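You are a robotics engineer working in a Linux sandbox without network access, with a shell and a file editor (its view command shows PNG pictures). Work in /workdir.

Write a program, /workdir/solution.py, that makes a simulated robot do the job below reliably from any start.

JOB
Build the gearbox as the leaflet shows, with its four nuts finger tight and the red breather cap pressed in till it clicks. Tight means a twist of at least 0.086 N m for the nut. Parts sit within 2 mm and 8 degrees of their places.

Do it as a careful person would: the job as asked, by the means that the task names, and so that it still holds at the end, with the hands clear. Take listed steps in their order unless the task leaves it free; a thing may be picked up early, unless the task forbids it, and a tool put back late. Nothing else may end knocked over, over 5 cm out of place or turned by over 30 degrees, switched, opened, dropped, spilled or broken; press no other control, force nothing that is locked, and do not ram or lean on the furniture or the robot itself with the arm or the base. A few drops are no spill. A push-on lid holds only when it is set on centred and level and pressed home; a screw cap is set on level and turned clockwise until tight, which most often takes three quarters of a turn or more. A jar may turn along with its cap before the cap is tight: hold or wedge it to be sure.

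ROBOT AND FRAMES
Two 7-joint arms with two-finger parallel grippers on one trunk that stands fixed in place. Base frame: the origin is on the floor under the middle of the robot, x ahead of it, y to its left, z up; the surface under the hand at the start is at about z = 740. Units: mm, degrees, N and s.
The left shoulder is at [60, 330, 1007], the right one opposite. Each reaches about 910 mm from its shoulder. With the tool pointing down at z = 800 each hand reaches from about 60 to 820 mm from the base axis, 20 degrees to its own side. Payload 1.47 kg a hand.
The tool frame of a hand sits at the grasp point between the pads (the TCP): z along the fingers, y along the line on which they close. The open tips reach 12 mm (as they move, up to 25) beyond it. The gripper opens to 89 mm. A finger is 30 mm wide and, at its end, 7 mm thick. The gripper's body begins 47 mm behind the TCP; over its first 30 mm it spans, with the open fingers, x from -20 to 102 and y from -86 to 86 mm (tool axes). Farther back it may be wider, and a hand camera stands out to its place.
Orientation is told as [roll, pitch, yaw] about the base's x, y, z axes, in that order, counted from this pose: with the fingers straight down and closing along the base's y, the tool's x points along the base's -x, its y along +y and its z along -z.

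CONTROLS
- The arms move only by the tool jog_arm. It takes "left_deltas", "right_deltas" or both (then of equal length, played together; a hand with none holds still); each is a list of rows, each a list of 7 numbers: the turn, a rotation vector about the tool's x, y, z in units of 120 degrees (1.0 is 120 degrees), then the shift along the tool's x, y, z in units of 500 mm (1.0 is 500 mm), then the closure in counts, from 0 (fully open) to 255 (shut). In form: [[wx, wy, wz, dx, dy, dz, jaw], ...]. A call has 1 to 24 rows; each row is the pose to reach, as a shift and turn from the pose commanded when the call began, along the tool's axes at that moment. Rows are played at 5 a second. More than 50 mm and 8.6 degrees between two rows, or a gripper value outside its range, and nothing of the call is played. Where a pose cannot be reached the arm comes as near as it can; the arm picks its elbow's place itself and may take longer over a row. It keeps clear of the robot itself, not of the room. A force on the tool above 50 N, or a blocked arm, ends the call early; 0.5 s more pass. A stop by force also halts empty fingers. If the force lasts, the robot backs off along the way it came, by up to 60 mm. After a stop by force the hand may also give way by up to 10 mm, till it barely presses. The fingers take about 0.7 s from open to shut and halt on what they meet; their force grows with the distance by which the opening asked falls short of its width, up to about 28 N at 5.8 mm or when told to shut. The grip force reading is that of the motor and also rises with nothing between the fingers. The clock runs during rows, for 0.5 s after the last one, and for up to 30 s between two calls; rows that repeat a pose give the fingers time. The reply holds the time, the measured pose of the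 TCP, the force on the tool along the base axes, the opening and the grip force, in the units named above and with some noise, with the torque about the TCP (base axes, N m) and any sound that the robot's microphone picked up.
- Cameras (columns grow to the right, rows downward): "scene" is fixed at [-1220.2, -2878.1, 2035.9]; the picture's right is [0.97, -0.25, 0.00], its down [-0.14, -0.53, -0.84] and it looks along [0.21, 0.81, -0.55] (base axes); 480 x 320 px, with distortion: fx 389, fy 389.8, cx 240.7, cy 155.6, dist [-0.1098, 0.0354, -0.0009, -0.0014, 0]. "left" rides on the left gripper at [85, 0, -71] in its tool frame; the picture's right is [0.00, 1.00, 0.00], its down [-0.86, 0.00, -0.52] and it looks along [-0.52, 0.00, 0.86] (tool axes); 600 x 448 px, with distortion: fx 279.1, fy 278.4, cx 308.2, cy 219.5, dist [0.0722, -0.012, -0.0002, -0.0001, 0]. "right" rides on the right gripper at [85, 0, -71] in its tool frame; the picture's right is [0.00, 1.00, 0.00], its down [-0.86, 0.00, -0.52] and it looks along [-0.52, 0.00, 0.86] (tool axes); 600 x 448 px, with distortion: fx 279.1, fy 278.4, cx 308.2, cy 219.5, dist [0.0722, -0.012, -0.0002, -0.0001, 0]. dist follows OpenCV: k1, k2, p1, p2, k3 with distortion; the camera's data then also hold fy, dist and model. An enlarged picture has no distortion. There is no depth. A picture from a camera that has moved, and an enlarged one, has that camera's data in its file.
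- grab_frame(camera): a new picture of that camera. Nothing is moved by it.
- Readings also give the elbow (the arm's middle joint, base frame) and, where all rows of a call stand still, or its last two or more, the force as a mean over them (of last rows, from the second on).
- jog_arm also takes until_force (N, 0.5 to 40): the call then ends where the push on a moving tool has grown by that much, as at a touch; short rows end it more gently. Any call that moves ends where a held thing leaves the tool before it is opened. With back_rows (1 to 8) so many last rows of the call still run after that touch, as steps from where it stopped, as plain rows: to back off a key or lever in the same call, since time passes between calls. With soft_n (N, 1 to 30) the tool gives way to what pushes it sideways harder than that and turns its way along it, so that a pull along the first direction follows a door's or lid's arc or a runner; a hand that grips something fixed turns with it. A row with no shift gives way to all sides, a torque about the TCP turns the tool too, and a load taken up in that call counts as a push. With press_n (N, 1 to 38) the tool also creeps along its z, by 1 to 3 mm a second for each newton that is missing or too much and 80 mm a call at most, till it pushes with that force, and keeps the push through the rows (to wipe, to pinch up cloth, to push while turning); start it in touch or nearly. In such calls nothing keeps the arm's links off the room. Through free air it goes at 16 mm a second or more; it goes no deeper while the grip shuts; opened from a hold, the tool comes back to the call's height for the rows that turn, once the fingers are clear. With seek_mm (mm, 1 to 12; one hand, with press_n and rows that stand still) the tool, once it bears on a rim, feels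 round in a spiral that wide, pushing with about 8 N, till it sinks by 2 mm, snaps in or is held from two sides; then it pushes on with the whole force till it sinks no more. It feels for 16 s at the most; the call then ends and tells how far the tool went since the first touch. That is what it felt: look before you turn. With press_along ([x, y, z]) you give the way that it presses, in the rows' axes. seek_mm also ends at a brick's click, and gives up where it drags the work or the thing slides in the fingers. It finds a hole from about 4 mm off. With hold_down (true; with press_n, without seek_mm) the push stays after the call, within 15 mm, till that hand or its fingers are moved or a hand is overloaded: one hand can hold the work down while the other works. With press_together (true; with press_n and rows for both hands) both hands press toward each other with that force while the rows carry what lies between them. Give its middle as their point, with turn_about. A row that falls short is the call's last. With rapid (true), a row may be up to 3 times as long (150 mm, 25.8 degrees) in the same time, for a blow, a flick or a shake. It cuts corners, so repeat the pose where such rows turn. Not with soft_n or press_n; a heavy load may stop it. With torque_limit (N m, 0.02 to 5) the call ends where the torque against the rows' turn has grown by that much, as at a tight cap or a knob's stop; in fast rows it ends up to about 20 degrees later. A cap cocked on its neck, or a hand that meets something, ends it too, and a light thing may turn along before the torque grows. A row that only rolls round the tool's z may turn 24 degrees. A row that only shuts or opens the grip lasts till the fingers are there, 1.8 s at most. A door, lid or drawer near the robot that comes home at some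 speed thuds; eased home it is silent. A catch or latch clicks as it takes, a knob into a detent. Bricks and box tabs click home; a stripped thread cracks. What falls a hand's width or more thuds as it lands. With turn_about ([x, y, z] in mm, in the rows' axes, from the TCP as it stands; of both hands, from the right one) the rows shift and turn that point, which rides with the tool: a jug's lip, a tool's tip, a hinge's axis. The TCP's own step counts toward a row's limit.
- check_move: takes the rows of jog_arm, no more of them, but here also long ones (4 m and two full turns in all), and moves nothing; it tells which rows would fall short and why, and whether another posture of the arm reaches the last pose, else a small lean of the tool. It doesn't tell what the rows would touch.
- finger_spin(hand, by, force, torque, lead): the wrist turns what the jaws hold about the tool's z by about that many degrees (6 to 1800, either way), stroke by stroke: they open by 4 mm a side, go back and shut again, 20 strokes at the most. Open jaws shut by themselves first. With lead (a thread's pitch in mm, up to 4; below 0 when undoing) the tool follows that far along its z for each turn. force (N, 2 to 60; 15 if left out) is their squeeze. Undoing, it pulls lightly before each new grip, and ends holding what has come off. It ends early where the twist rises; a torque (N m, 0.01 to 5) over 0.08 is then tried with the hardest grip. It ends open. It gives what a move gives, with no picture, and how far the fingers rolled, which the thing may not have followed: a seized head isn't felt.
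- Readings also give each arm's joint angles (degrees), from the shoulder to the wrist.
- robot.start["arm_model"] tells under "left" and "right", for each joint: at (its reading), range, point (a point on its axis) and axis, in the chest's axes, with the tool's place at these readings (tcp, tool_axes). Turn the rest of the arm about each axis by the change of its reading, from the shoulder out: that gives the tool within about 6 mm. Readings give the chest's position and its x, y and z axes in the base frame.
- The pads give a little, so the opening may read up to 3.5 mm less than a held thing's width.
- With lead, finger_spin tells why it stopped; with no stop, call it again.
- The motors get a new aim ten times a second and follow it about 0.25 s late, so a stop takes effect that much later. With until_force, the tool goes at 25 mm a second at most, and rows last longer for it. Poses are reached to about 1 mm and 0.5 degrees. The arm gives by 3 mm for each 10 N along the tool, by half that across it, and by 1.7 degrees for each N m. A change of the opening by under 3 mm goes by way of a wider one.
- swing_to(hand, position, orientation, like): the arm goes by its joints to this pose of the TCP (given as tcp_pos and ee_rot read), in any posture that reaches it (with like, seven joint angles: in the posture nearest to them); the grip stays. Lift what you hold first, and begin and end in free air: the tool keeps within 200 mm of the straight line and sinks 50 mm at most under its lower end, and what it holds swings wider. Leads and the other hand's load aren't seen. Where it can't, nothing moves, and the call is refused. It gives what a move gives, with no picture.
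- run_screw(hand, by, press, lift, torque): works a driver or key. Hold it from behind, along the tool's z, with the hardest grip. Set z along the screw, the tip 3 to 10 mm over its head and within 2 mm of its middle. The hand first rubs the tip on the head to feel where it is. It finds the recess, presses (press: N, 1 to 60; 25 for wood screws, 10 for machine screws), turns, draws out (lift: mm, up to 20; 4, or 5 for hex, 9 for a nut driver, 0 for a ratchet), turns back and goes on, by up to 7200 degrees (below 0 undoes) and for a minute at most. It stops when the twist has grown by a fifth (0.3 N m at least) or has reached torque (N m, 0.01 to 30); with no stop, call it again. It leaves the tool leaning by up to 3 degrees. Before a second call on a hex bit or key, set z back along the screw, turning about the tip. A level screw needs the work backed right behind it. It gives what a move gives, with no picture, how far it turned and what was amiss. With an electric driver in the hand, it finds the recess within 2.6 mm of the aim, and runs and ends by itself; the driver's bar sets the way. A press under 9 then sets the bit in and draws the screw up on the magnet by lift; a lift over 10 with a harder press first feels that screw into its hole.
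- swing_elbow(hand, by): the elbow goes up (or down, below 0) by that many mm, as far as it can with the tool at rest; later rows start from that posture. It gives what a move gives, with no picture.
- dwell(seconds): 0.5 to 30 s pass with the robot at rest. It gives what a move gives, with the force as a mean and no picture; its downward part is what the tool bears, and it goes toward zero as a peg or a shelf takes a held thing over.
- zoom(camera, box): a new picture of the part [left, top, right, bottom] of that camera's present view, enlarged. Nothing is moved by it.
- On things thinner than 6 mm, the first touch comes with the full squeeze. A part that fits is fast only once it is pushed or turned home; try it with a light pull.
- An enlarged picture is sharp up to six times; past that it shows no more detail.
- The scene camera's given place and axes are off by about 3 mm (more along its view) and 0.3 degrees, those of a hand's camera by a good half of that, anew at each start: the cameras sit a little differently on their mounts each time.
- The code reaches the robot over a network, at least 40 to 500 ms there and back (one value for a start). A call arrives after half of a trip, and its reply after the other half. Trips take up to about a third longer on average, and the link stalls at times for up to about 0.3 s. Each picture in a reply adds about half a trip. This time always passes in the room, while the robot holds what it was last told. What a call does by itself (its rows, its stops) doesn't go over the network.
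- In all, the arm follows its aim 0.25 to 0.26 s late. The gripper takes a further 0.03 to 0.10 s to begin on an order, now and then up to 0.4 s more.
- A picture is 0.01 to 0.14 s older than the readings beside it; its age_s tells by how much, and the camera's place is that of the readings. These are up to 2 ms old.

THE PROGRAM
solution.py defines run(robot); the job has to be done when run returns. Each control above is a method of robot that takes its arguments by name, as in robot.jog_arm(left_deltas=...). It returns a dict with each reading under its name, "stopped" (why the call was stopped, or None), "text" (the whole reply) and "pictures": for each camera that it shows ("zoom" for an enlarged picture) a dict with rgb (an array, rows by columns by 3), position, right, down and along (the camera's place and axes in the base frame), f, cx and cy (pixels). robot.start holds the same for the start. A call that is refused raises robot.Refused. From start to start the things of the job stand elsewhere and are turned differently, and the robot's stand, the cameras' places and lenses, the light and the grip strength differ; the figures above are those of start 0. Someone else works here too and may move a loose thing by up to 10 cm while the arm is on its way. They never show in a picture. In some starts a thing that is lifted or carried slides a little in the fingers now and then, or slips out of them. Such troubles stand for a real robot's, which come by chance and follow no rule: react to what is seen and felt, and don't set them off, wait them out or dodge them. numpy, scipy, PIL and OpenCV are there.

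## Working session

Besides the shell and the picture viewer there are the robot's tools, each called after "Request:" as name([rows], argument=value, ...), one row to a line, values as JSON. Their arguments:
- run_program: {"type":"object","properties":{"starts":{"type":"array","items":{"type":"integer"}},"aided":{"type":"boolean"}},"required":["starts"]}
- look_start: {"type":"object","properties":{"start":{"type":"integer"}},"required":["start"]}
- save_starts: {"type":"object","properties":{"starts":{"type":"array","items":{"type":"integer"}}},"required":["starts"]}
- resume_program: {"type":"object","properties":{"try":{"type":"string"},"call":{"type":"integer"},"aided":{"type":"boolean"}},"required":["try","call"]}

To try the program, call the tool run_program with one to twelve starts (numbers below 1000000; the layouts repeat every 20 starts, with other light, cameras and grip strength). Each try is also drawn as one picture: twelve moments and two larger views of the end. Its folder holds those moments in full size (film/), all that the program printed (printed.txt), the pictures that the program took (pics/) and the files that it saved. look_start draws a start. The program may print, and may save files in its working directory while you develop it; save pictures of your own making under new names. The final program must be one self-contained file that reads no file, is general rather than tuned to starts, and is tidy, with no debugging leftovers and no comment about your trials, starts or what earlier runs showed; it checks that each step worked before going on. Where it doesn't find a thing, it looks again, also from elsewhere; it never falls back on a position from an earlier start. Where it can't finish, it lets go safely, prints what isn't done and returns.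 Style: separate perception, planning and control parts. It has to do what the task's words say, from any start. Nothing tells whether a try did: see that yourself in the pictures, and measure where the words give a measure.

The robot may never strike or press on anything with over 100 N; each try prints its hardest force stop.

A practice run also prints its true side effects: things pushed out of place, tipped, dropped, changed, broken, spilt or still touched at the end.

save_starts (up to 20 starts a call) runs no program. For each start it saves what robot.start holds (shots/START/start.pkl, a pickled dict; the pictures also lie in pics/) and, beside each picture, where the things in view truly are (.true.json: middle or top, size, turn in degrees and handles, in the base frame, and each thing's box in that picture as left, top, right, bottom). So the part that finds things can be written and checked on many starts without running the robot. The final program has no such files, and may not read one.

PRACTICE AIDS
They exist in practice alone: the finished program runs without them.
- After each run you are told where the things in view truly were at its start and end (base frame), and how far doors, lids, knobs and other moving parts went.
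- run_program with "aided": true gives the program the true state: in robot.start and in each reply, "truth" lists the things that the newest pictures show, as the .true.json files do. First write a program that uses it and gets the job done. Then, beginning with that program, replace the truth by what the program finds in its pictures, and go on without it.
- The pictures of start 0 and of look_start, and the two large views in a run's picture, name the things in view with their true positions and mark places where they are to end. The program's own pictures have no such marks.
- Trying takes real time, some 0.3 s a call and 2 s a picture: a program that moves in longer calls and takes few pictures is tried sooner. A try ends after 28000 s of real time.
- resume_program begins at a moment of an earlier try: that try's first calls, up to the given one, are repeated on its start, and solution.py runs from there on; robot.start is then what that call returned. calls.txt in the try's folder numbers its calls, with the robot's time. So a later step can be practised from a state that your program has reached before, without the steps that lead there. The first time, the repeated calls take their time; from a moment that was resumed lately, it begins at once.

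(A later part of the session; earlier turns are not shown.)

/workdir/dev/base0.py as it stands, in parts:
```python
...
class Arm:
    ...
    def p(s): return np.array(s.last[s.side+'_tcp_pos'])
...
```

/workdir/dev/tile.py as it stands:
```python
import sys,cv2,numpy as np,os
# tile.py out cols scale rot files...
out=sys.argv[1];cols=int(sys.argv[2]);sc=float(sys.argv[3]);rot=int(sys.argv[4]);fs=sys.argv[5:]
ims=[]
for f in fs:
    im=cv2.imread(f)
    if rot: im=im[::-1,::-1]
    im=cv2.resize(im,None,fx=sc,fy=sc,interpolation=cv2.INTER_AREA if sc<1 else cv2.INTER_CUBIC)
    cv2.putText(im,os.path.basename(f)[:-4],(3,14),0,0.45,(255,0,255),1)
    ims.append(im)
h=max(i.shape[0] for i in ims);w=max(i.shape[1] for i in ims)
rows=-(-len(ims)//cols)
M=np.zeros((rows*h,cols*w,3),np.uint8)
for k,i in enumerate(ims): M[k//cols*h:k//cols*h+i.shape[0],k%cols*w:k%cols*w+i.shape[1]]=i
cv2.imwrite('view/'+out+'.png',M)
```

```bash
cd /workdir; ls runs runs/005*; tail -n 75 runs/005_start0/printed.txt | cut -c1-600
```

```text
runs:
002_start1
003_start0
004_start0
005_start0
005_start1
005_start9

runs/005_start0:
calls.txt
film
film.png
log.pkl
pics
printed.txt
solution.py

runs/005_start1:
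calls.txt
film
film.png
log.pkl
pics
printed.txt
solution.py

runs/005_start9:
calls.txt
film
film.png
log.pkl
pics
printed.txt
solution.py
   94.0 [ 450.2 -259.5  849. ] [-0.2, -0.1, -0.1] [-0.4, 0.6, -0.8]
right go [ 450 -260  850] (0, 0, 0) -> [ 450.3 -260.5  850.3] [0.0, 0.3, 0.4] None [0.7, -0.3, 0.2] 88.9
   95.8 [ 450.2 -260.5  850.3] [0.0, 0.4, 0.4] [0.0, 0.1, 0.3]
right go [ 450 -260  850] (0, 0, 0) -> [ 450.1 -260.5  850.2] [-0.2, -0.1, -0.1] None [0.2, -0.3, 0.3] 88.9
   97.6 [ 450.2 -260.5  850.2] [-0.2, -0.1, -0.1] [0.1, -0.5, 0.4]
right go [ 430 -250  800] (0, 0, 0) -> [ 429.7 -250.6  801.1] [0.3, -0.1, -0.3] None [0.0, -0.7, 0.8] 88.9
   99.6 [ 430.2 -249.7  801.2] [0.4, -0.1, -0.2] [-0.1, 0.7, 0.0]
   100.6 [ 430.2 -249.7  801.2] [0.4, -0.1, -0.2] [0.1, -0.1, -0.2]
   101.7 [ 430.2 -249.7  801.2] [0.4, -0.1, -0.2] [0.3, 0.7, -0.7]
   102.8 [ 430.2 -249.7  801.2] [0.4, -0.1, -0.2] [-0.3, 0.7, 1.1]
right go [ 430 -250  800] (0, 0, 0) -> [ 430.  -250.1  799.2] [-0.1, 0.0, -0.2] None [0.6, 0.1, -0.4] 88.9
   104.6 [ 429.8 -250.1  799.1] [-0.1, 0.0, -0.2] [-0.2, 0.0, 1.0]
right go [ 430 -250  800] (0, 0, 0) -> [ 429.8 -250.1  799.1] [-0.1, 0.0, 0.3] None [0.4, -0.6, -0.2] 88.9
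   106.4 [ 429.9 -250.1  799.1] [-0.1, 0.0, 0.3] [0.6, 1.6, -0.1]
right go [ 430 -250  800] (0, 0, 0) -> [ 429.8 -250.1  799.1] [-0.1, 0.0, 0.3] None [-0.1, -0.4, 0.4] 88.9
   108.2 [ 429.9 -250.1  799.1] [-0.1, 0.0, 0.3] [-0.5, 0.0, -0.7]
right go [ 430 -250  800] (0, 0, 0) -> [ 431.2 -249.3  800. ] [-0.1, 0.0, -0.2] None [-0.1, 0.4, -0.4] 88.9
   110.1 [ 431.1 -249.4  800. ] [-0.1, 0.0, -0.2] [-0.2, -0.1, 0.4]
right go [ 430 -250  772] (0, 0, 0) -> [ 429.2 -250.7  770.8] [0.3, 0.1, -0.2] None [0.1, 0.7, -0.2] 88.9
0 116.7 stopped in row 21 (right hand): the force on the tool changed by as much as was asked; the commanded pose now lies on the row's line, as far along as the tool got [ 429.2 -250.8  752.6] [-0.4, 0.1, 0.8] 88.9
0 [ 429.4 -250.7  752.7] [-0.1, 0.1, -0.3] 88.9
0 [ 429.4 -250.6  752.4] [-2.0, 0.0, 3.3] 88.9
right go [ 430 -250  772] (0, 0, 0) -> [ 429.5 -250.7  770.3] [0.0, 0.0, 0.2] None [0.1, -0.2, 0.2] 58.7
85 123.7 stopped in row 12 (right hand): the force on the tool changed by as much as was asked; the commanded pose now lies on the row's line, as far along as the tool got [ 429.9 -248.8  761.3] [0.7, 0.4, -0.1] 58.7
85 [ 430.  -248.9  761.3] [-0.5, 0.0, -0.1] 58.7
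85 [ 430.  -249.1  761.2] [-1.5, 0.6, 2.5] 59.2
right go [ 430 -250  772] (0, 0, 0) -> [ 430.  -249.7  769.9] [0.0, 0.1, -0.3] None [-0.9, 0.1, 0.1] 30.0
170 130.2 stopped in row 7 (right hand): the force on the tool changed by as much as was asked; the commanded pose now lies on the row's line, as far along as the tool got [ 429.9 -251.2  764.8] [0.0, 0.3, 0.8] 30.0
170 [ 430.  -250.7  764.9] [0.7, -0.4, -0.7] 30.0
170 [ 430.  -250.7  764.8] [-1.6, 0.4, 3.8] 30.0
right go [ 430 -250  772] (0, 0, 0) -> [ 430.2 -250.4  770.6] [0.0, 0.0, 0.1] None [0.8, 0.3, 0.0] 19.7
200 136.9 stopped in row 8 (right hand): the force on the tool changed by as much as was asked; the commanded pose now lies on the row's line, as far along as the tool got [ 430.1 -249.9  765.3] [-0.6, 0.6, 0.1] 19.7
200 [ 430.1 -249.9  765.3] [-0.4, 0.8, -1.2] 19.7
200 [ 430.1 -249.9  765.2] [-2.7, -0.9, 6.0] 19.7
right go [ 430 -250  772] (0, 0, 0) -> [ 429.8 -250.   770.3] [0.0, 0.1, 0.0] None [-0.4, 0.3, -0.5] 14.8
230 143.5 stopped in row 8 (right hand): the force on the tool changed by as much as was asked; the commanded pose now lies on the row's line, as far along as the tool got [ 430.3 -250.   765.6] [0.0, 0.7, -0.3] 14.8
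230 [ 430.2 -250.   765.6] [0.9, 0.2, 1.0] 14.8
230 [ 430.2 -250.   765.6] [-0.2, -0.1, 5.8] 14.8
right go [ 430 -250  772] (0, 0, 0) -> [ 429.7 -249.5  769.4] [0.0, 0.1, 0.1] None [-0.3, -0.1, 0.1] 14.8
255 149.5 stopped in row 7 (right hand): the force on the tool changed by as much as was asked; the commanded pose now lies on the row's line, as far along as the tool got [ 429.9 -249.8  765.3] [-0.8, -0.5, 0.6] 14.8
255 [ 429.8 -249.8  765.3] [0.6, 0.0, 0.5] 14.8
255 [ 429.5 -249.6  765.3] [0.9, 0.3, 3.5] 14.8
clock: 151.7
left_tcp_pos: [395.5, 400.7, 1047.9]
left_ee_rot: [0.0, -0.1, 20.4]
left_wrist_force: [0.4, -0.8, 0.2]
left_mean force: [-0.05, -0.04, 0.12]
left_ft_torque: [-0.01, 0.0, 0.02]
left_width: 88.6
left_gripper_force: 0.0
left_joint angles: [91.7, -81.1, -46.6, 122.0, -55.7, 119.5, -113.0]
left_elbow: [108.4, 613.1, 1090.7]
right_tcp_pos: [429.5, -249.6, 765.3]
right_ee_rot: [0.0, -0.1, 0.0]
right_wrist_force: [0.9, 0.3, 3.5]
right_mean force: [1.08, -0.42, 2.58]
right_ft_torque: [0.01, -0.03, -0.01]
right_width: 14.8
right_gripper_force: 28.1
right_joint angles: [-91.1, -27.5, 108.6, 144.8, 48.3, 35.8, 157.4]
right_elbow: [111.1, -181.2, 1262.1]
right joints allow a turn about the tool's z of: [30.0, -360.0]
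chest position: [-0.1, 0.1, 1006.9]
chest axes: [[1.0, 0.0, 0.0], [0.0, 1.0, 0.0], [0.0, 0.0, 1.0]]
right go [ 430 -150  950] (0, 0, 0) -> [ 427.6 -150.7  949.2] [0.2, 0.1, 0.0] None [-0.1, -0.5, -0.7] 88.6
{'stopped': None, 'text': 'right hand would fall short: row 2 (row 2: joint 7 at its end (1 is at the shoulder); short by 105.0 mm and 0.0 degrees; no clear posture reaches the last pose from here)', 'right hand would fall short': 'row 2 (row 2: joint 7 at its end (1 is at the shoulder); short by 105.0 mm and 0.0 degrees; no clear posture reaches the last pose from here)', 'pictures': {}}
{'stopped': None, 'text': 'every row is in reach', 'every row is in reach': '', 'pictures': {}}
{'stopped': None, 'text': 'every row is in reach', 'every row is in reach': '', 'pictures': {}}
left go [ 430  300 1000] (0, 0, 130) -> [ 430.2  299.9 1000.1] [0.1, -0.1, 130.5] None [0.2, 0.0, -0.4] 88.6
left go [ 430  250 1000] (0, 0, 270) -> [429.  249.3 999.5] [0.1, 0.3, -90.2] None [0.6, 0.0, 0.5] 88.6
left go [ 430  150 1020] (0, -55, 270) -> [ 430.2  150.3 1020.3] [-0.4, -55.0, -89.7] None [0.9, 0.2, -0.6] 88.6
right go [ 430 -150  950] (0, 0, 0) -> [ 431.2 -150.2  950.2] [-0.2, 0.3, 0.4] None [0.7, 0.2, -0.6] 30.3
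right go [ 430 -150  950] (0, 0, -90) -> [ 430.9 -151.7  950.1] [-0.3, 0.0, -29.0] None [-0.1, -0.2, 0.4] 88.8
right go [ 430 -150  950] (0, 0, -90) -> [ 430.9 -152.7  950.6] [-0.1, 0.2, -29.4] None [0.0, 0.1, 0.1] 36.7
right go [ 430 -150  950] (0, 0, -90) -> [ 430.5 -153.7  950.8] [-0.1, 0.2, -29.4] None [0.8, -0.5, 0.3] 11.4
```

```bash
cd /workdir
d=runs/005_start0; grep -n "450 -260" -A1 $d/printed.txt | head -12 | cut -c1-150; python3 dev/tile.py a 2 1 1 $(ls $d/pics/*zoom.png | tail -4)
```

```text
24:right go [ 450 -260  850] (0, 0, 0) -> [ 449.5 -259.4  853.5] [-0.1, 0.6, -0.1] None [0.4, 0.1, 0.2] 88.9
25-   87.2 [ 449.7 -259.5  853.5] [-0.1, 0.3, -0.1] [-0.2, -0.5, -0.5]
--
29:right go [ 450 -260  850] (0, 0, 0) -> [ 449.9 -260.8  848.7] [0.3, -0.2, -0.1] None [0.3, 0.5, 1.2] 88.9
30-   92.2 [ 450.1 -260.4  849. ] [0.3, -0.3, -0.1] [0.0, 0.5, 0.0]
31:right go [ 450 -260  850] (0, 0, 0) -> [ 450.4 -259.7  849.1] [-0.2, -0.1, -0.2] None [-0.1, -0.4, -0.5] 88.9
32-   94.0 [ 450.2 -259.5  849. ] [-0.2, -0.1, -0.1] [-0.4, 0.6, -0.8]
33:right go [ 450 -260  850] (0, 0, 0) -> [ 450.3 -260.5  850.3] [0.0, 0.3, 0.4] None [0.7, -0.3, 0.2] 88.9
34-   95.8 [ 450.2 -260.5  850.3] [0.0, 0.4, 0.4] [0.0, 0.1, 0.3]
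35:right go [ 450 -260  850] (0, 0, 0) -> [ 450.1 -260.5  850.2] [-0.2, -0.1, -0.1] None [0.2, -0.3, 0.3] 88.9
36-   97.6 [ 450.2 -260.5  850.2] [-0.2, -0.1, -0.1] [0.1, -0.5, 0.4]
```

View /workdir/view/a.png

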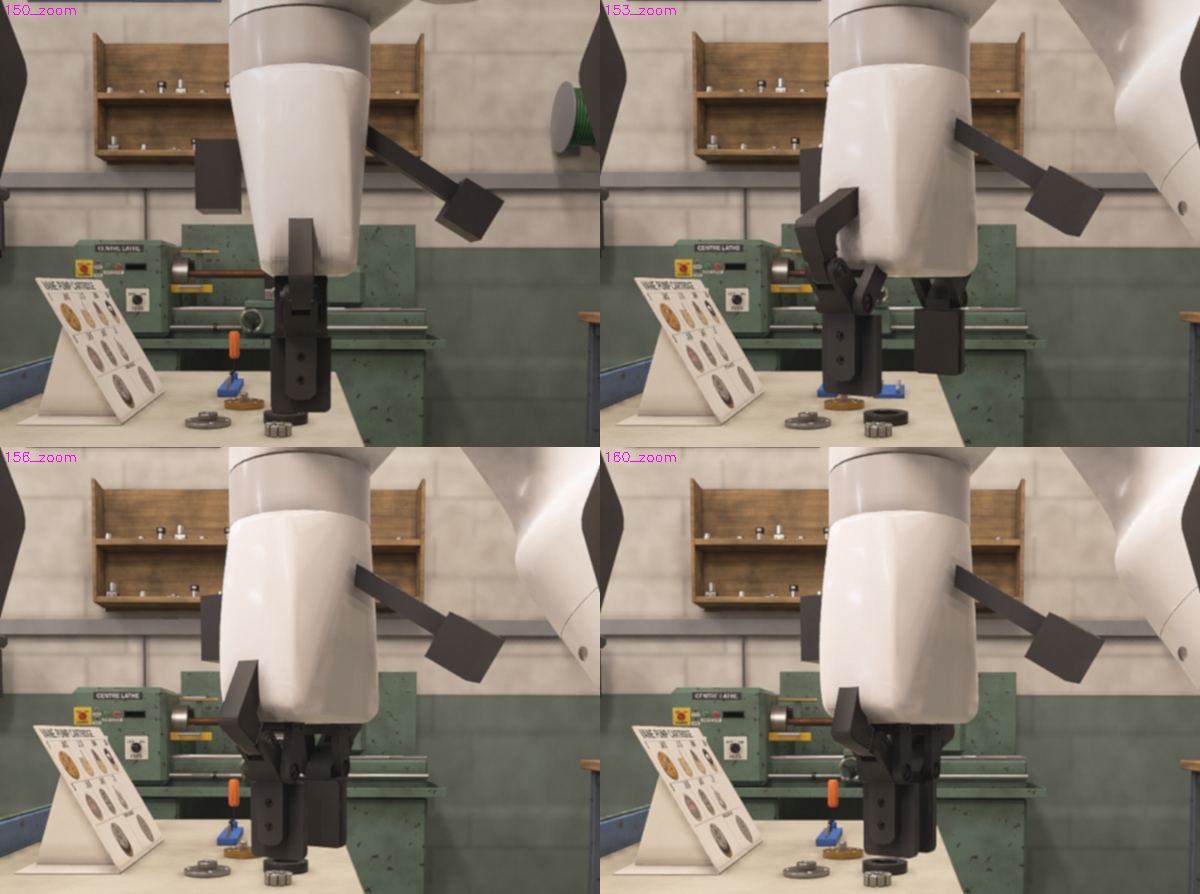

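```bash
cd /workdir; cat > dev/cal0.py <<'E'
import pickle,numpy as np,cv2,sys
from scipy.spatial.transform import Rotation as Rot
from scipy.optimize import least_squares
np.set_printoptions(suppress=True,precision=3,linewidth=200)
R0=np.diag([-1.,1,-1])
class V:
    def __init__(s,p):
        s.p0=np.array(p['position']);s.A0=Rot.from_matrix(np.array([p['right'],p['down'],p['along']]).T).as_matrix()
        s.f=p['f'];s.c=np.array([p['cx'],p['cy']]);s.im=cv2.GaussianBlur(p['rgb'].astype('f4'),(0,0),.7);s.rgb=p['rgb'];s.set(np.zeros(7))
    def set(s,e):
        s.p=s.p0+s.A0@e[:3];s.A=s.A0@Rot.from_rotvec(e[3:6],degrees=True).as_matrix();s.ff=s.f*(1+e[6]/100)
    def proj(s,P):
        q=(P-s.p)@s.A;return q[...,:2]/q[...,2:]*s.ff+s.c
    def hit(s,uv,z):
        d=s.A@np.r_[(np.array(uv)-s.c)/s.ff,1];return s.p+d*(z-s.p[2])/d[2]
t=np.linspace(0,2*np.pi,72,endpoint=False);U=np.c_[np.cos(t),np.sin(t),0*t]
def model(g):
    x,y,z,yaw,sp,ri,ro=g;a=np.radians(yaw);P=[];N=[]
    for k in(-1,0,1):
        c=np.array([x-k*sp*np.sin(a),y+k*sp*np.cos(a),z])
        P+=[c+U*ri,c+U*ro];N+=[U,-U]
    return np.vstack(P),np.vstack(N)
def meas(v,P,N,rng):
    a=v.proj(P);T=np.cross(N,[0,0,1]);tt=v.proj(P+.01*T)-a;n=np.c_[tt[:,1],-tt[:,0]];n/=np.linalg.norm(n,axis=1)[:,None]
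    n*=np.sign(np.sum(n*(v.proj(P+.01*N)-a),1))[:,None]
    s=np.arange(-rng,rng+.01,.25);q=(a[:,None]+n[:,None]*s[None,:,None]).astype('f4')
    pr=cv2.remap(v.im[...,0],q[...,0],q[...,1],cv2.INTER_CUBIC);g=np.gradient(pr,axis=1);g=cv2.GaussianBlur(g,(9,1),2)
    i=g.argmax(1);return a+n*s[i][:,None],n,(g.max(1)>1.5)*1.
def cal(vs,g0,free_f=True):
    best=max(((sum(cv2.remap(v.im[...,0],*v.proj(model(g0+[dx,dy,0,0,0,1,-1])[0]).astype('f4').T[:,None],1).mean() for v in vs[:1]),dx,dy) for dx in range(-5,6) for dy in range(-10,11)))
    x=np.r_[np.zeros(7),g0];x[7:9]+=best[1:]
    for rng in (16,12,8,4,2,2):
        for v in vs: v.set(x[:7])
        M=[meas(v,*model(x[7:]),rng) for v in vs]
        def res(x):
            P,_=model(x[7:]);o=[]
            for v,(q,n,w) in zip(vs,M):
                v.set(x[:7]);o.append(np.sum((v.proj(P)-q)*n,1)*w)
            return np.r_[np.concatenate(o),x[:3]/2,x[6]*(1 if free_f else 100)]
        r=least_squares(res,x,loss='soft_l1',f_scale=.4);x=r.x
    res(x);P,_=model(x[7:]);sh=[]
    for v,(q,n,w) in zip(vs,M):
        sh.append(least_squares(lambda d:np.sum((v.proj(P+[*d,0])-q)*n,1)*w,[0,0],loss='soft_l1',f_scale=.4).x)
    return x,np.array(sh),np.median(abs(r.fun))
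if __name__=='__main__':
  for st,C in ((0,(550,50)),(1,(550,50)),(9,(400,-50))):
    log=pickle.load(open(f'runs/005_start{st}/log.pkl','rb'))
    for side in('right','left'):
        L=[l for l in log if l[0]=='cal' and l[1]==side]
        vs=[V(l[3]) for l in L]
        o=[]
        for l in [l for l in log if l[1]==side]:
            R=Rot.from_euler('xyz',l[2][side+'_ee_rot'],degrees=True).as_matrix()@R0;v=V(l[3])
            o.append(np.r_[R.T@(v.p0-l[2][side+'_tcp_pos']),Rot.from_matrix(R.T@v.A0).as_euler('zyx',degrees=True)])
        if st==0 and side=='right':print(np.array(o))
        else: print(np.mean(o,0),np.std(o,0))
        x,sh,m=cal(vs,np.array([C[0],C[1]+5,756,0,42,16.2,18.5]))
        print(st,side,x,m);print('   ',sh.ravel())
E
python3 dev/cal0.py
```

```text
[[ 84.501  -0.981 -71.206  89.999 -31.052   0.036]
 [ 84.557  -0.734 -71.155  89.951 -31.124   0.049]
 [ 84.512  -0.85  -71.285  89.972 -31.024   0.074]
 [ 85.056  -0.676 -71.172  89.978 -31.026   0.071]
 [ 84.603  -1.081 -70.907  89.962 -31.105   0.058]
 [ 84.701  -0.876 -71.199  90.035 -31.097  -0.013]
 [ 84.034   0.409 -71.047  89.987 -31.147   0.032]
 [ 85.49    1.07  -71.153  90.027 -31.223  -0.047]
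 [ 85.925   0.099 -70.651  89.966 -31.186  -0.102]]
0 right [  1.148  -5.391   9.101  -0.      0.107   0.148  -0.488 550.286  54.853 741.134  -0.17   42.286  16.377  18.747] 0.2455420882914327
    [-0.071 -0.047 -0.005  0.003  0.056 -0.056  0.077 -0.001 -0.06   0.101]
[ 85.1     0.052 -71.407  89.957 -31.116   0.01 ] [0.395 0.346 0.152 0.049 0.05  0.043]
0 left [  0.295   0.237   1.459  -0.254   0.017   0.076  -0.12  549.441  55.804 751.515  -0.083  42.02   16.243  18.66 ] 0.005405920664043473
    [-0.007  0.021 -0.005 -0.002  0.014  0.024  0.033 -0.022 -0.041 -0.018]
[ 85.361  -0.496 -70.906  89.956 -31.11   -0.037] [0.528 0.826 0.119 0.043 0.057 0.054]
1 right [ -0.552   6.17   -6.704   0.053  -0.208  -0.33   -0.092 549.139  55.299 763.701   0.249  41.999  16.283  18.599] 0.24380335058218
    [ 0.016  0.035  0.     0.007 -0.086 -0.001  0.018 -0.067  0.034  0.027]
[ 85.146   0.176 -71.565  89.937 -31.126  -0.069] [0.284 0.285 0.148 0.041 0.041 0.046]
1 left [ -1.919   7.343 -13.627  -0.317   0.006   0.205   0.721 549.87   56.297 766.875  -0.077  41.799  16.162  18.571] 0.2441967854164036
    [ 0.006 -0.03  -0.014 -0.002 -0.046  0.066  0.05   0.008 -0.006 -0.017]
[ 85.497   0.006 -70.82   89.995 -31.118  -0.058] [0.57  0.444 0.207 0.033 0.045 0.078]
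9 right [  0.118  -0.486   8.222   0.182  -0.149  -0.203  -0.558 399.261 -43.634 745.636   0.13   42.302  16.4    18.736] 0.010393669597696598
    [-0.007  0.04   0.     0.001 -0.065 -0.015  0.019 -0.056  0.043  0.029]
[ 85.      0.012 -71.275  89.968 -31.148  -0.067] [0.223 0.216 0.071 0.039 0.038 0.078]
9 left [ -0.035   1.856  -3.142   0.095   0.061   0.128  -0.381 400.3   -43.619 755.569  -0.129  42.14   16.334  18.659] 0.24043714019213813
    [ 0.034  0.004  0.001 -0.005 -0.043 -0.054 -0.007  0.042  0.012  0.   ]
```

```bash
cd /workdir
cat > dev/meas0.py <<'E'
import sys;sys.path.insert(0,'dev')
from cal0 import *
import json
log=pickle.load(open('runs/005_start0/log.pkl','rb'))
E={}
def cal2(vs,z):
    x0,_,_=cal(vs,np.array([550,56,752.5,0,42,16.25,18.6]),False)
    for v in vs:v.set(x0[:7])
    M=[meas(v,*model(x0[7:]),2) for v in vs]
    def res(x):
        P,_=model([x[6],x[7],z,0,42,x[8],x[9]]);o=[]
        for v,(q,n,w) in zip(vs,M):
            v.set(np.r_[x[:6],0]);o.append(np.sum((v.proj(P)-q)*n,1)*w)
        return np.concatenate(o)
    return least_squares(res,np.r_[np.zeros(6),550,56,16.25,18.6],loss='soft_l1',f_scale=.4).x
def load(n,side,run='004_start0'):
    p=json.load(open(f'runs/{run}/pics/{n:03d}_zoom.json'));p['rgb']=cv2.imread(f'runs/{run}/pics/{n:03d}_zoom.png')[...,::-1]
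    v=V(p);v.set(np.r_[E[side][:6],0]);v.p=v.p-[E[side][6]-550,E[side][7]-56,0];return v
for side in('right','left'):
    E[side]=cal2([V(l[3]) for l in log if l[0]=='cal' and l[1]==side],752.5)
def plane(v,c,ex,ey,xr,yr,s=.1,grid=5):
    xs=np.arange(*xr,s);ys=np.arange(*yr,s)[::-1]
    P=np.array(c)+xs[None,:,None]*np.array(ex)+ys[:,None,None]*np.array(ey)
    q=v.proj(P).astype('f4');im=cv2.remap(np.ascontiguousarray(v.rgb),q[...,0],q[...,1],cv2.INTER_CUBIC)
    for x in range(int(xr[0]),int(xr[1])):
        for y in range(int(yr[0]),int(yr[1])):
            if x%grid==0 or y%grid==0:
                i=int(round((ys[0]-y)/s));j=int(round((x-xs[0])/s));k=2 if x%grid==0 and y%grid==0 else 1
                im[i:i+k+0,j:j+k+0]=(255,0,0) if k==2 else (0,255,0)
    for y in range(int(yr[0]),int(yr[1])):
        if y%grid==0:cv2.putText(im,str(y),(0,int((ys[0]-y)/s)+4),0,.4,(255,0,255),1)
    for x in range(int(xr[0]),int(xr[1])):
        if x%(grid)==0:cv2.putText(im,str(x),(int((x-xs[0])/s)-5,10),0,.4,(255,0,255),1)
    return im
def side(v,c,xr,yr,s=.1):
    d=np.array(c)-v.p;d[2]=0;d/=np.linalg.norm(d);return plane(v,c,np.cross(d,[0,0,1]),[0,0,1],xr,yr,s)
def tri(*obs):
    r=least_squares(lambda P:np.concatenate([v.proj(P)-uv for v,uv in obs]),[500,0,750]);return r.x,abs(r.fun).max()
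if __name__=='__main__':
    print(E)
    def px(x,y,x0,y0,sc=1): return np.array([599-(x-x0)/sc,446-(y-y0)/sc])
    print('bearing',tri((load(18,'right'),px(912,1130,600,894)),(load(22,'right'),px(1511,1087,1200,894))))
    print('gear',tri((load(26,'right'),px(311,222,0,0)),(load(29,'right'),px(911,144,600,0))))
    print('nut',tri((load(33,'right'),px(1513,217,1200,0)),(load(37,'right'),px(314,620,0,447))))
    for a,b in (((78,125),(728,537)),((533,125),(1081,537)),((24,391),(676,608)),((591,391),(1136,608))):
        print('stud',tri((load(5,'right'),px(*a,0,0)),(load(11,'right'),px(*b,600,447))))
    T=[]
    for n,m,a,b,y0 in((60,64,(258,190),(768,52),0),(70,73,(261,572),(765,456),380),(79,83,(261,952),(766,799),760)):
        t_=tri((load(n,'left'),px(*a,0,y0,.85)),(load(m,'left'),px(*b,510,y0,.85)));print(t_);T.append(np.r_[t_[0][:2],t_[0][2]])
    for a,b in (((136,1226),(1120,1296)),((447,1343),(1433,1297)),((56,1384),(1077,1396)),((317,1299),(1310,1299)),((241,1357),(1260,1321))):
        print('cover',tri((load(90,'left'),px(*a,0,1140,.85)),(load(94,'left'),px(*b,1020,1140,.85))))
    ims=[side(load(64,'left'),T[0]-[0,0,85],(-20,20),(-5,90)),side(load(73,'left'),T[1]-[0,0,69],(-15,15),(-5,90)),side(load(83,'left'),T[2]-[0,0,85],(-15,15),(-5,90)),
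      side(load(11,'right'),[695,44,740],(-15,15),(-5,90)),side(load(12,'right'),[516,118,740],(-15,15),(-5,90))]
    cv2.imwrite('view/a.png',np.hstack(ims)[...,::-1])
E
python3 dev/meas0.py
```

```text
{'right': array([  1.536,  -0.604,  -0.441,  -0.186,   0.045,  -0.017, 550.203,  54.881,  16.282,  18.637]), 'left': array([  0.522,   0.698,   0.445,  -0.261,  -0.019,  -0.009, 549.421,  55.816,  16.238,  18.652])}
bearing (array([458.238, -99.371, 749.764]), np.float64(0.16086000322741256))
gear (array([ 530.715, -332.738,  761.204]), np.float64(0.49934980018309716))
nut (array([ 379.29 , -330.348,  752.521]), np.float64(0.9674346467947998))
stud (array([583.359, 118.066, 815.784]), np.float64(0.4888011512874755))
stud (array([583.525, -18.34 , 815.582]), np.float64(0.2716584250776748))
stud (array([517.014, 118.108, 815.88 ]), np.float64(0.6873450171767672))
stud (array([517.093, -18.211, 815.704]), np.float64(0.8680733316618898))
(array([361.069, 238.047, 825.744]), np.float64(0.025636998893787677))
(array([432.826, 145.389, 814.437]), np.float64(0.30256761960953327))
(array([445.588, 310.058, 830.661]), np.float64(0.215025955780618))
cover (array([711.723, 453.434, 778.704]), np.float64(0.6033203246157655))
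cover (array([664.25 , 325.717, 778.687]), np.float64(0.20503931218857474))
cover (array([649.817, 476.738, 778.301]), np.float64(0.3079012540435997))
cover (array([681.031, 376.148, 778.578]), np.float64(0.7370513153744582))
cover (array([658.201, 406.824, 788.008]), np.float64(0.922994614879201))
```

View /workdir/view/a.png

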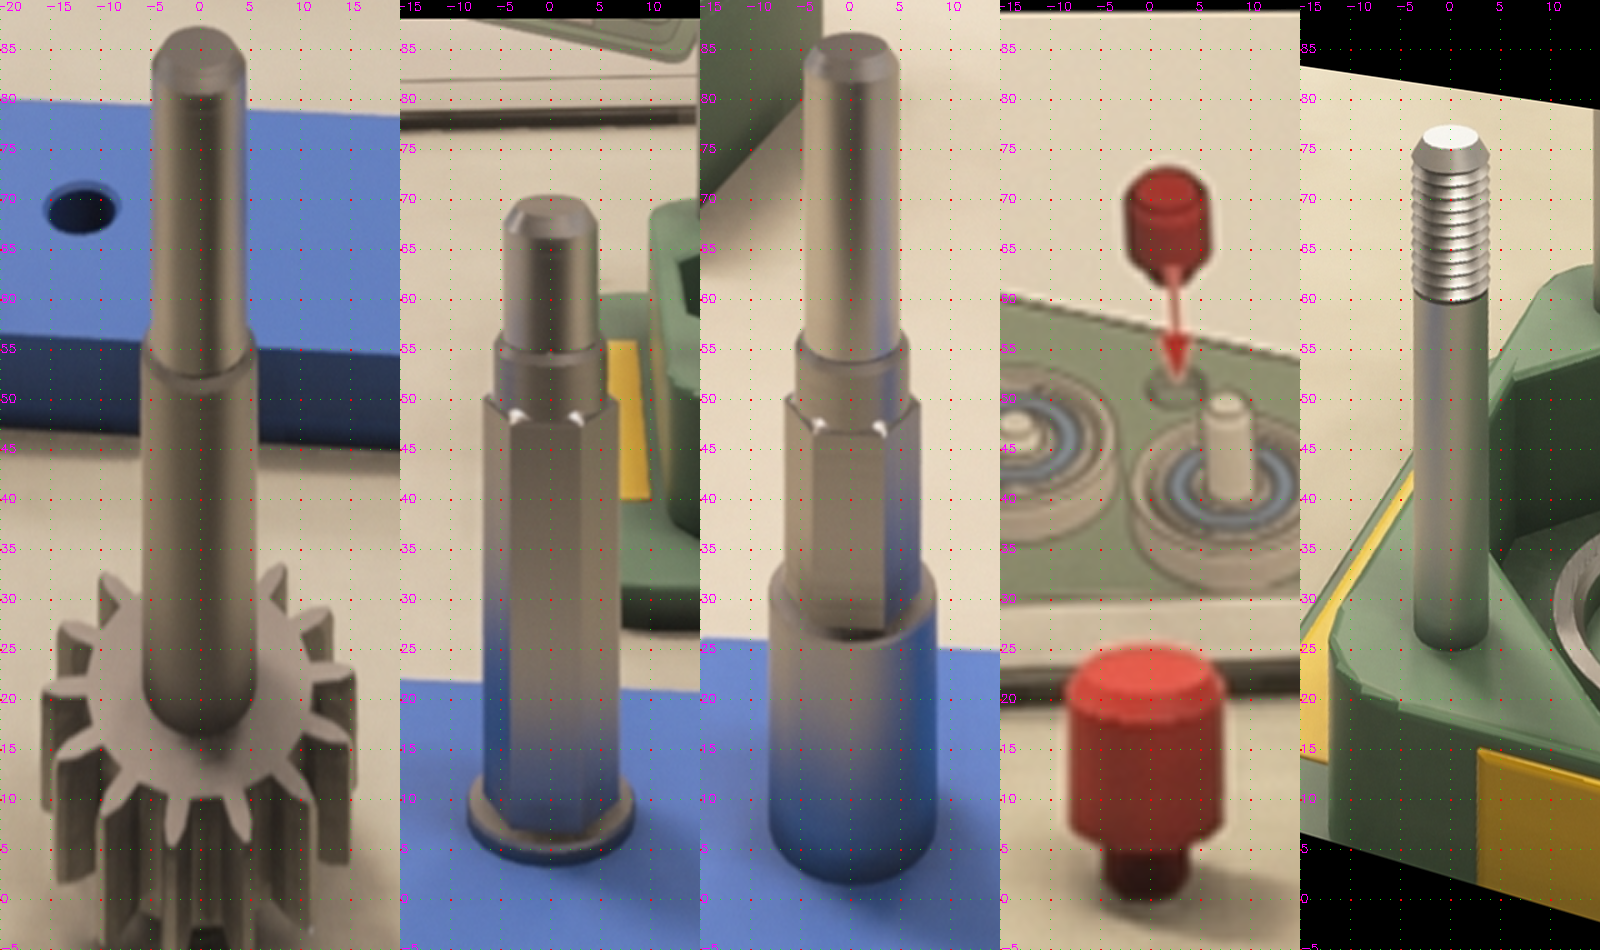

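```bash
cd /workdir
sed -i 's/l\[1\]==side\],752.5)/l[1]==side],751.95)/' dev/meas0.py
cat > dev/meas1.py <<'E'
from meas0 import *
def px(x,y,x0,y0,sc=1): return np.array([599-(x-x0)/sc,446-(y-y0)/sc])
X,Y=[1,0,0],[0,1,0]
b=tri((load(18,'right'),px(912,1130,600,894)),(load(22,'right'),px(1511,1087,1200,894)))[0]
g=tri((load(26,'right'),px(311,222,0,0)),(load(29,'right'),px(911,144,600,0)))[0]
n=tri((load(33,'right'),px(1513,217,1200,0)),(load(37,'right'),px(314,620,0,447)))[0]
s=load(42,'right').hit(px(917,634,600,447),760.5)
print(b,g,n,s)
def T(k,sd,c,z,h): return plane(load(k,sd),[c[0],c[1],z],X,Y,(-h,h),(-h,h),h/250,5)[:500,:500]
ims=[T(18,'right',b,749,16),T(26,'right',g,760.5,16),T(26,'right',g+[0,22,0],752,12),T(33,'right',n,752,10),
T(42,'right',s,760.5,16),T(60,'left',[361.07,238.05],762,17),T(91,'left',[659.1,406.8],787.3,22),T(95,'left',[659.1,406.8],778,22)]
cv2.imwrite('view/a.png',np.vstack([np.hstack(ims[:4]),np.hstack(ims[4:])])[...,::-1])
v=load(90,'left')
for q in((104,1246),(118,1251),(68,1347),(53,1340)):
    d=v.hit(px(*q,0,1140,.85),778.3)[:2]-[659.1,406.8];print('yellow',d@[.937,-.348],d@[.348,.937])
v=load(5,'right')
for q in((176,149),(430,149),(90,234),(78,305),(146,413),(522,234),(536,305)):print('wall',v.hit(px(*q,0,0),768)-[550,56,0])
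for q in((70,191),(85,191),(34,372)):print('yellow',v.hit(px(*q,0,0),748)-[550,56,0])
# leaflet
v=load(4,'right','003_start0')
a=v.hit(px(836,540,780,0,1.3),741);b=v.hit(px(1491,499,780,0,1.3),741);print(a,b,np.linalg.norm(a-b))
u=(b-a)/np.linalg.norm(b-a);w=np.cross([0,0,1],u);m=(a+b)/2;print(u,w)
for sl in (25,28,30,33):
  up=w*np.sin(np.radians(sl))+[0,0,np.cos(np.radians(sl))];nn=np.cross(u,up)
  o=[]
  for q in((1399,433),(1250,440),(932,200),(1244,290),(1459,160),(842,130),(1100,64),(1094,441)):
    d=v.hit(px(*q,780,0,1.3),700)-v.p;P=v.p+d*((m-v.p)@nn)/(d@nn);o.append([(P-m)@u,(P-m)@w,P[2]-740])
  print(sl,np.round(o).tolist())
E
python3 dev/meas1.py
```

```text
[458.224 -99.37  749.536] [ 530.69  -332.737  760.965] [ 379.275 -330.348  752.268] [690.78   -5.276 760.5  ]
yellow 20.258666907188964 71.02589065083583
yellow 20.42460074610394 64.35369919753924
yellow -20.15067303609469 64.69152941819894
yellow -19.987070631883594 71.54068635887852
wall [ 40.463  41.844 768.   ]
wall [ 40.528 -53.535 768.   ]
wall [ 10.419  68.615 768.   ]
wall [-11.57   68.521 768.   ]
wall [-40.643  42.233 768.   ]
wall [ 10.521 -82.066 768.   ]
wall [-11.469 -82.269 768.   ]
yellow [ 29.708  86.105 748.   ]
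yellow [ 29.712  80.176 748.   ]
yellow [-30.625  86.232 748.   ]
[730.208 197.507 741.   ] [ 764.573 -224.816  741.   ] 423.71839808036026
[ 0.081 -0.997  0.   ] [ 0.997  0.081 -0.   ]
25 [[149.0, 20.0, 44.0], [49.0, 20.0, 44.0], [-149.0, 88.0, 190.0], [48.0, 62.0, 133.0], [199.0, 97.0, 209.0], [-203.0, 107.0, 231.0], [-42.0, 125.0, 268.0], [-52.0, 22.0, 49.0]]
28 [[151.0, 22.0, 42.0], [49.0, 22.0, 43.0], [-153.0, 99.0, 187.0], [50.0, 68.0, 130.0], [207.0, 109.0, 206.0], [-209.0, 121.0, 228.0], [-42.0, 141.0, 267.0], [-53.0, 24.0, 47.0]]
30 [[152.0, 23.0, 41.0], [50.0, 23.0, 42.0], [-155.0, 106.0, 185.0], [51.0, 73.0, 127.0], [212.0, 117.0, 204.0], [-214.0, 130.0, 227.0], [-42.0, 153.0, 266.0], [-53.0, 26.0, 45.0]]
33 [[153.0, 25.0, 39.0], [50.0, 25.0, 40.0], [-159.0, 117.0, 182.0], [53.0, 80.0, 124.0], [221.0, 130.0, 201.0], [-220.0, 145.0, 224.0], [-42.0, 172.0, 265.0], [-53.0, 28.0, 44.0]]
```

View /workdir/view/a.png

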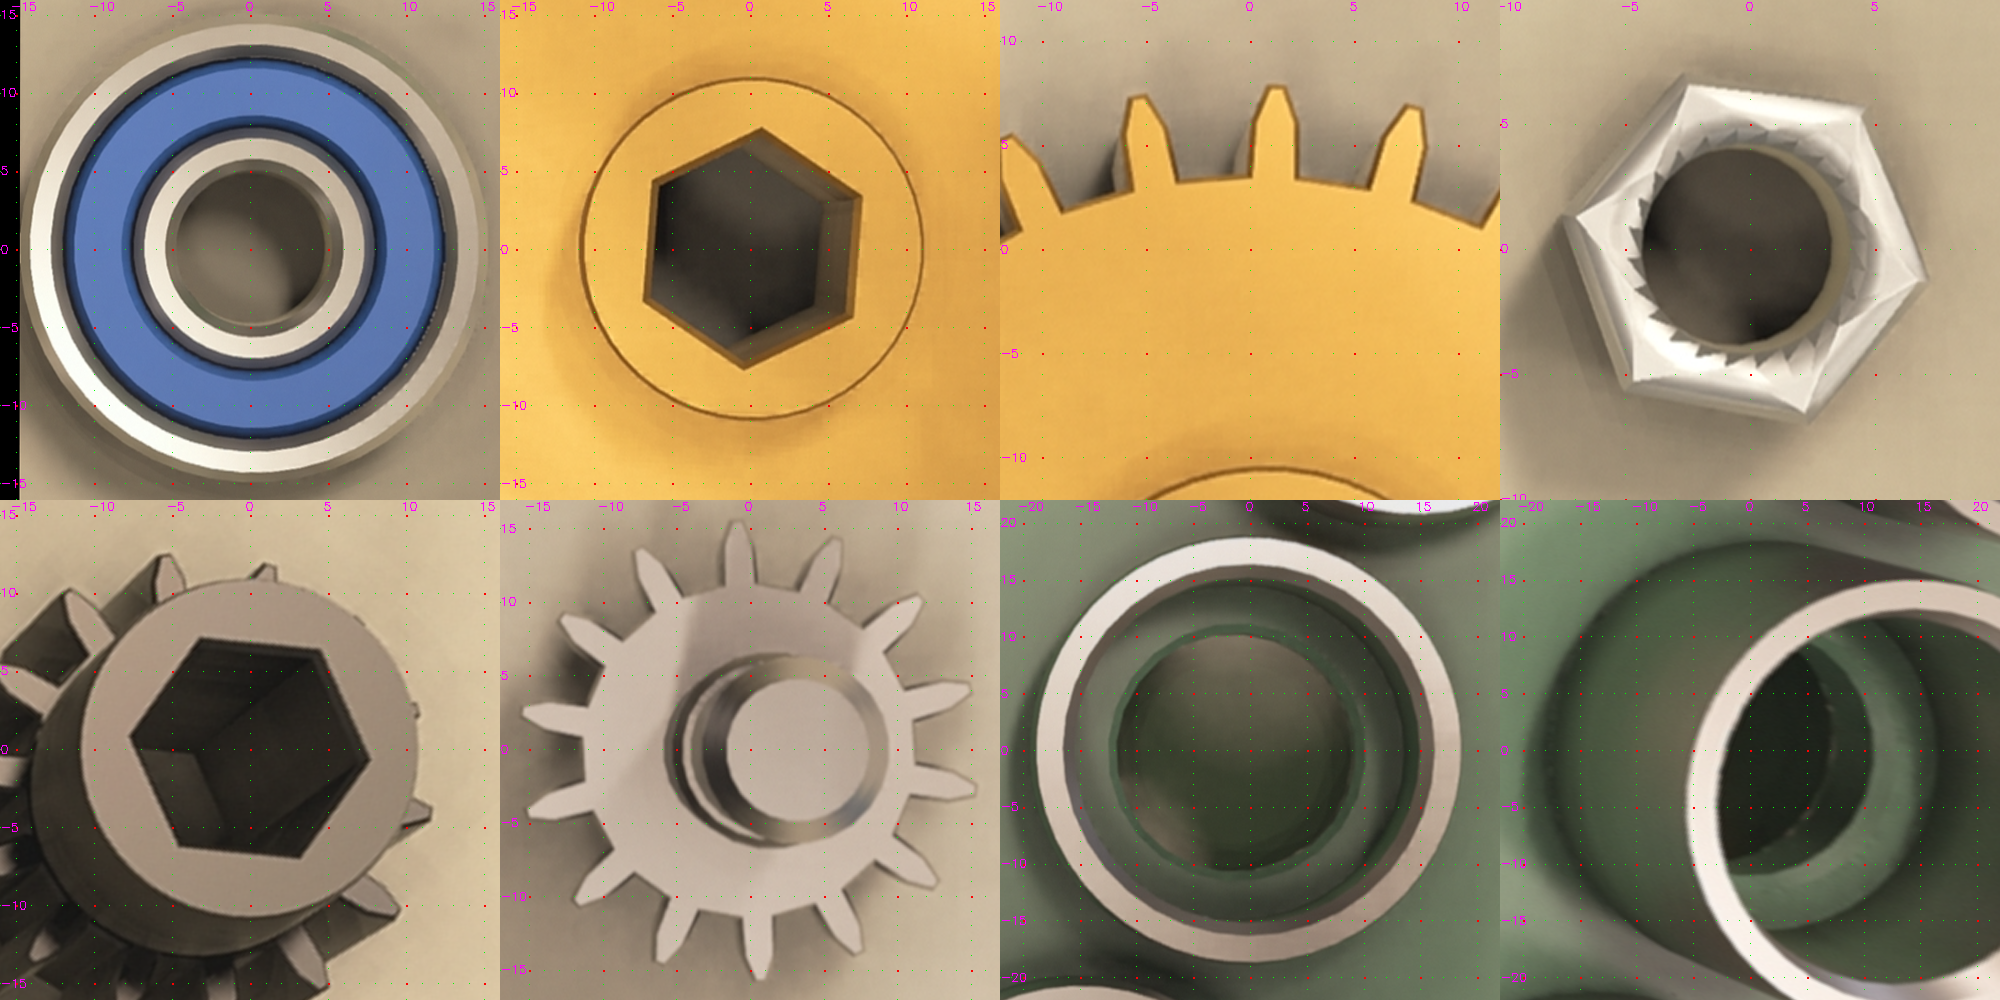

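```bash
cd /workdir
cat > dev/sv.py <<'E'
import pickle,cv2,numpy as np
log=pickle.load(open('runs/005_start1/log.pkl','rb'))
ims=[l[3]['rgb'] for l in log if l[0]=='survey']
cv2.imwrite('view/a.png',np.vstack([np.hstack([ims[1],ims[0],ims[4]]),np.hstack([ims[2],ims[3],ims[7]])])[...,::-1])
for l in log: print(l[0],l[1],l[2][l[1]+'_tcp_pos'],l[2][l[1]+'_ee_rot'],l[2][l[1]+'_joint angles'],l[2][l[1]+'_elbow'])
E
python3 dev/sv.py
```

```text
survey right [320.7, -120.6, 965.5] [-0.1, 12.0, -0.2] [85.2, -26.5, -44.9, 134.1, -10.3, 74.5, -131.4] [90.3, -433.0, 1286.4]
survey right [321.2, -378.4, 963.0] [-0.1, 11.8, -9.8] [55.8, -53.9, -50.8, 141.5, -32.3, 91.4, -143.9] [-28.2, -533.4, 1206.7]
survey right [548.4, -379.5, 964.8] [0.2, 12.2, -9.9] [114.3, -38.1, -101.5, 96.1, -32.2, 88.8, -151.8] [185.8, -479.0, 1232.3]
survey right [550.7, -120.9, 966.3] [0.1, 11.9, -0.1] [151.3, -43.1, -107.1, 85.5, -32.7, 90.1, -134.9] [269.5, -388.4, 1207.4]
cal right [580.9, 48.9, 873.6] [-0.3, 0.1, 0.0] [175.6, -68.6, -100.3, 71.9, -66.5, 87.8, -115.0] [338.7, -300.0, 1105.8]
cal right [480.0, 48.5, 942.9] [0.4, 0.0, 0.0] [164.9, -59.8, -89.8, 91.9, -59.7, 88.9, -103.3] [318.0, -347.0, 1155.4]
cal right [555.4, 21.4, 874.7] [-0.3, -0.2, -79.8] [168.3, -58.6, -106.4, 85.1, -56.5, 79.0, -34.8] [319.2, -332.7, 1146.9]
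cal right [507.0, 42.2, 898.9] [0.0, 0.2, -170.2] [170.6, -45.1, -113.1, 92.9, -43.4, 71.6, 56.2] [287.3, -316.5, 1199.9]
cal right [529.1, 78.9, 900.5] [-0.1, -0.1, 128.9] [175.3, -69.3, -92.6, 77.9, -69.2, 91.7, 124.2] [337.9, -303.1, 1108.4]
survey left [319.8, 119.9, 965.4] [0.3, 11.8, 0.3] [51.4, -18.8, -15.2, 134.3, 2.1, 73.5, -143.2] [43.5, 376.2, 1298.7]
survey left [321.8, 380.8, 963.5] [-0.1, 12.3, 9.6] [30.9, -37.2, -35.0, 142.7, -17.5, 82.1, -162.0] [-47.9, 427.8, 1267.0]
survey left [548.1, 379.6, 966.3] [-0.2, 11.8, 10.0] [114.5, -35.3, -103.5, 96.8, -29.7, 87.1, -153.4] [181.1, 471.6, 1237.6]
survey left [554.3, 121.4, 962.9] [0.3, 12.0, 0.3] [153.1, -42.1, -110.0, 84.8, -31.5, 89.5, -135.9] [270.1, 384.7, 1212.2]
cal left [579.1, 49.3, 879.5] [-0.2, 0.2, 0.2] [161.9, -46.6, -116.5, 91.6, -43.6, 69.9, -125.7] [294.9, 359.5, 1190.4]
cal left [480.2, 51.0, 940.5] [0.1, 0.0, -0.3] [144.3, -31.6, -98.8, 109.8, -33.8, 68.7, -122.6] [218.7, 384.3, 1250.4]
cal left [554.9, 78.0, 873.0] [-0.1, 0.0, 79.9] [161.5, -33.2, -126.1, 103.2, -30.9, 59.6, -52.8] [249.5, 350.1, 1237.6]
cal left [507.4, 57.3, 901.3] [-0.1, 0.1, 170.0] [159.2, -24.6, -121.4, 109.6, -24.5, 59.3, 38.5] [214.5, 340.2, 1263.2]
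cal left [536.6, 9.9, 898.9] [-0.1, -0.2, -109.9] [167.5, -37.9, -120.8, 95.7, -34.7, 66.9, 125.8] [266.8, 327.4, 1223.5]
```

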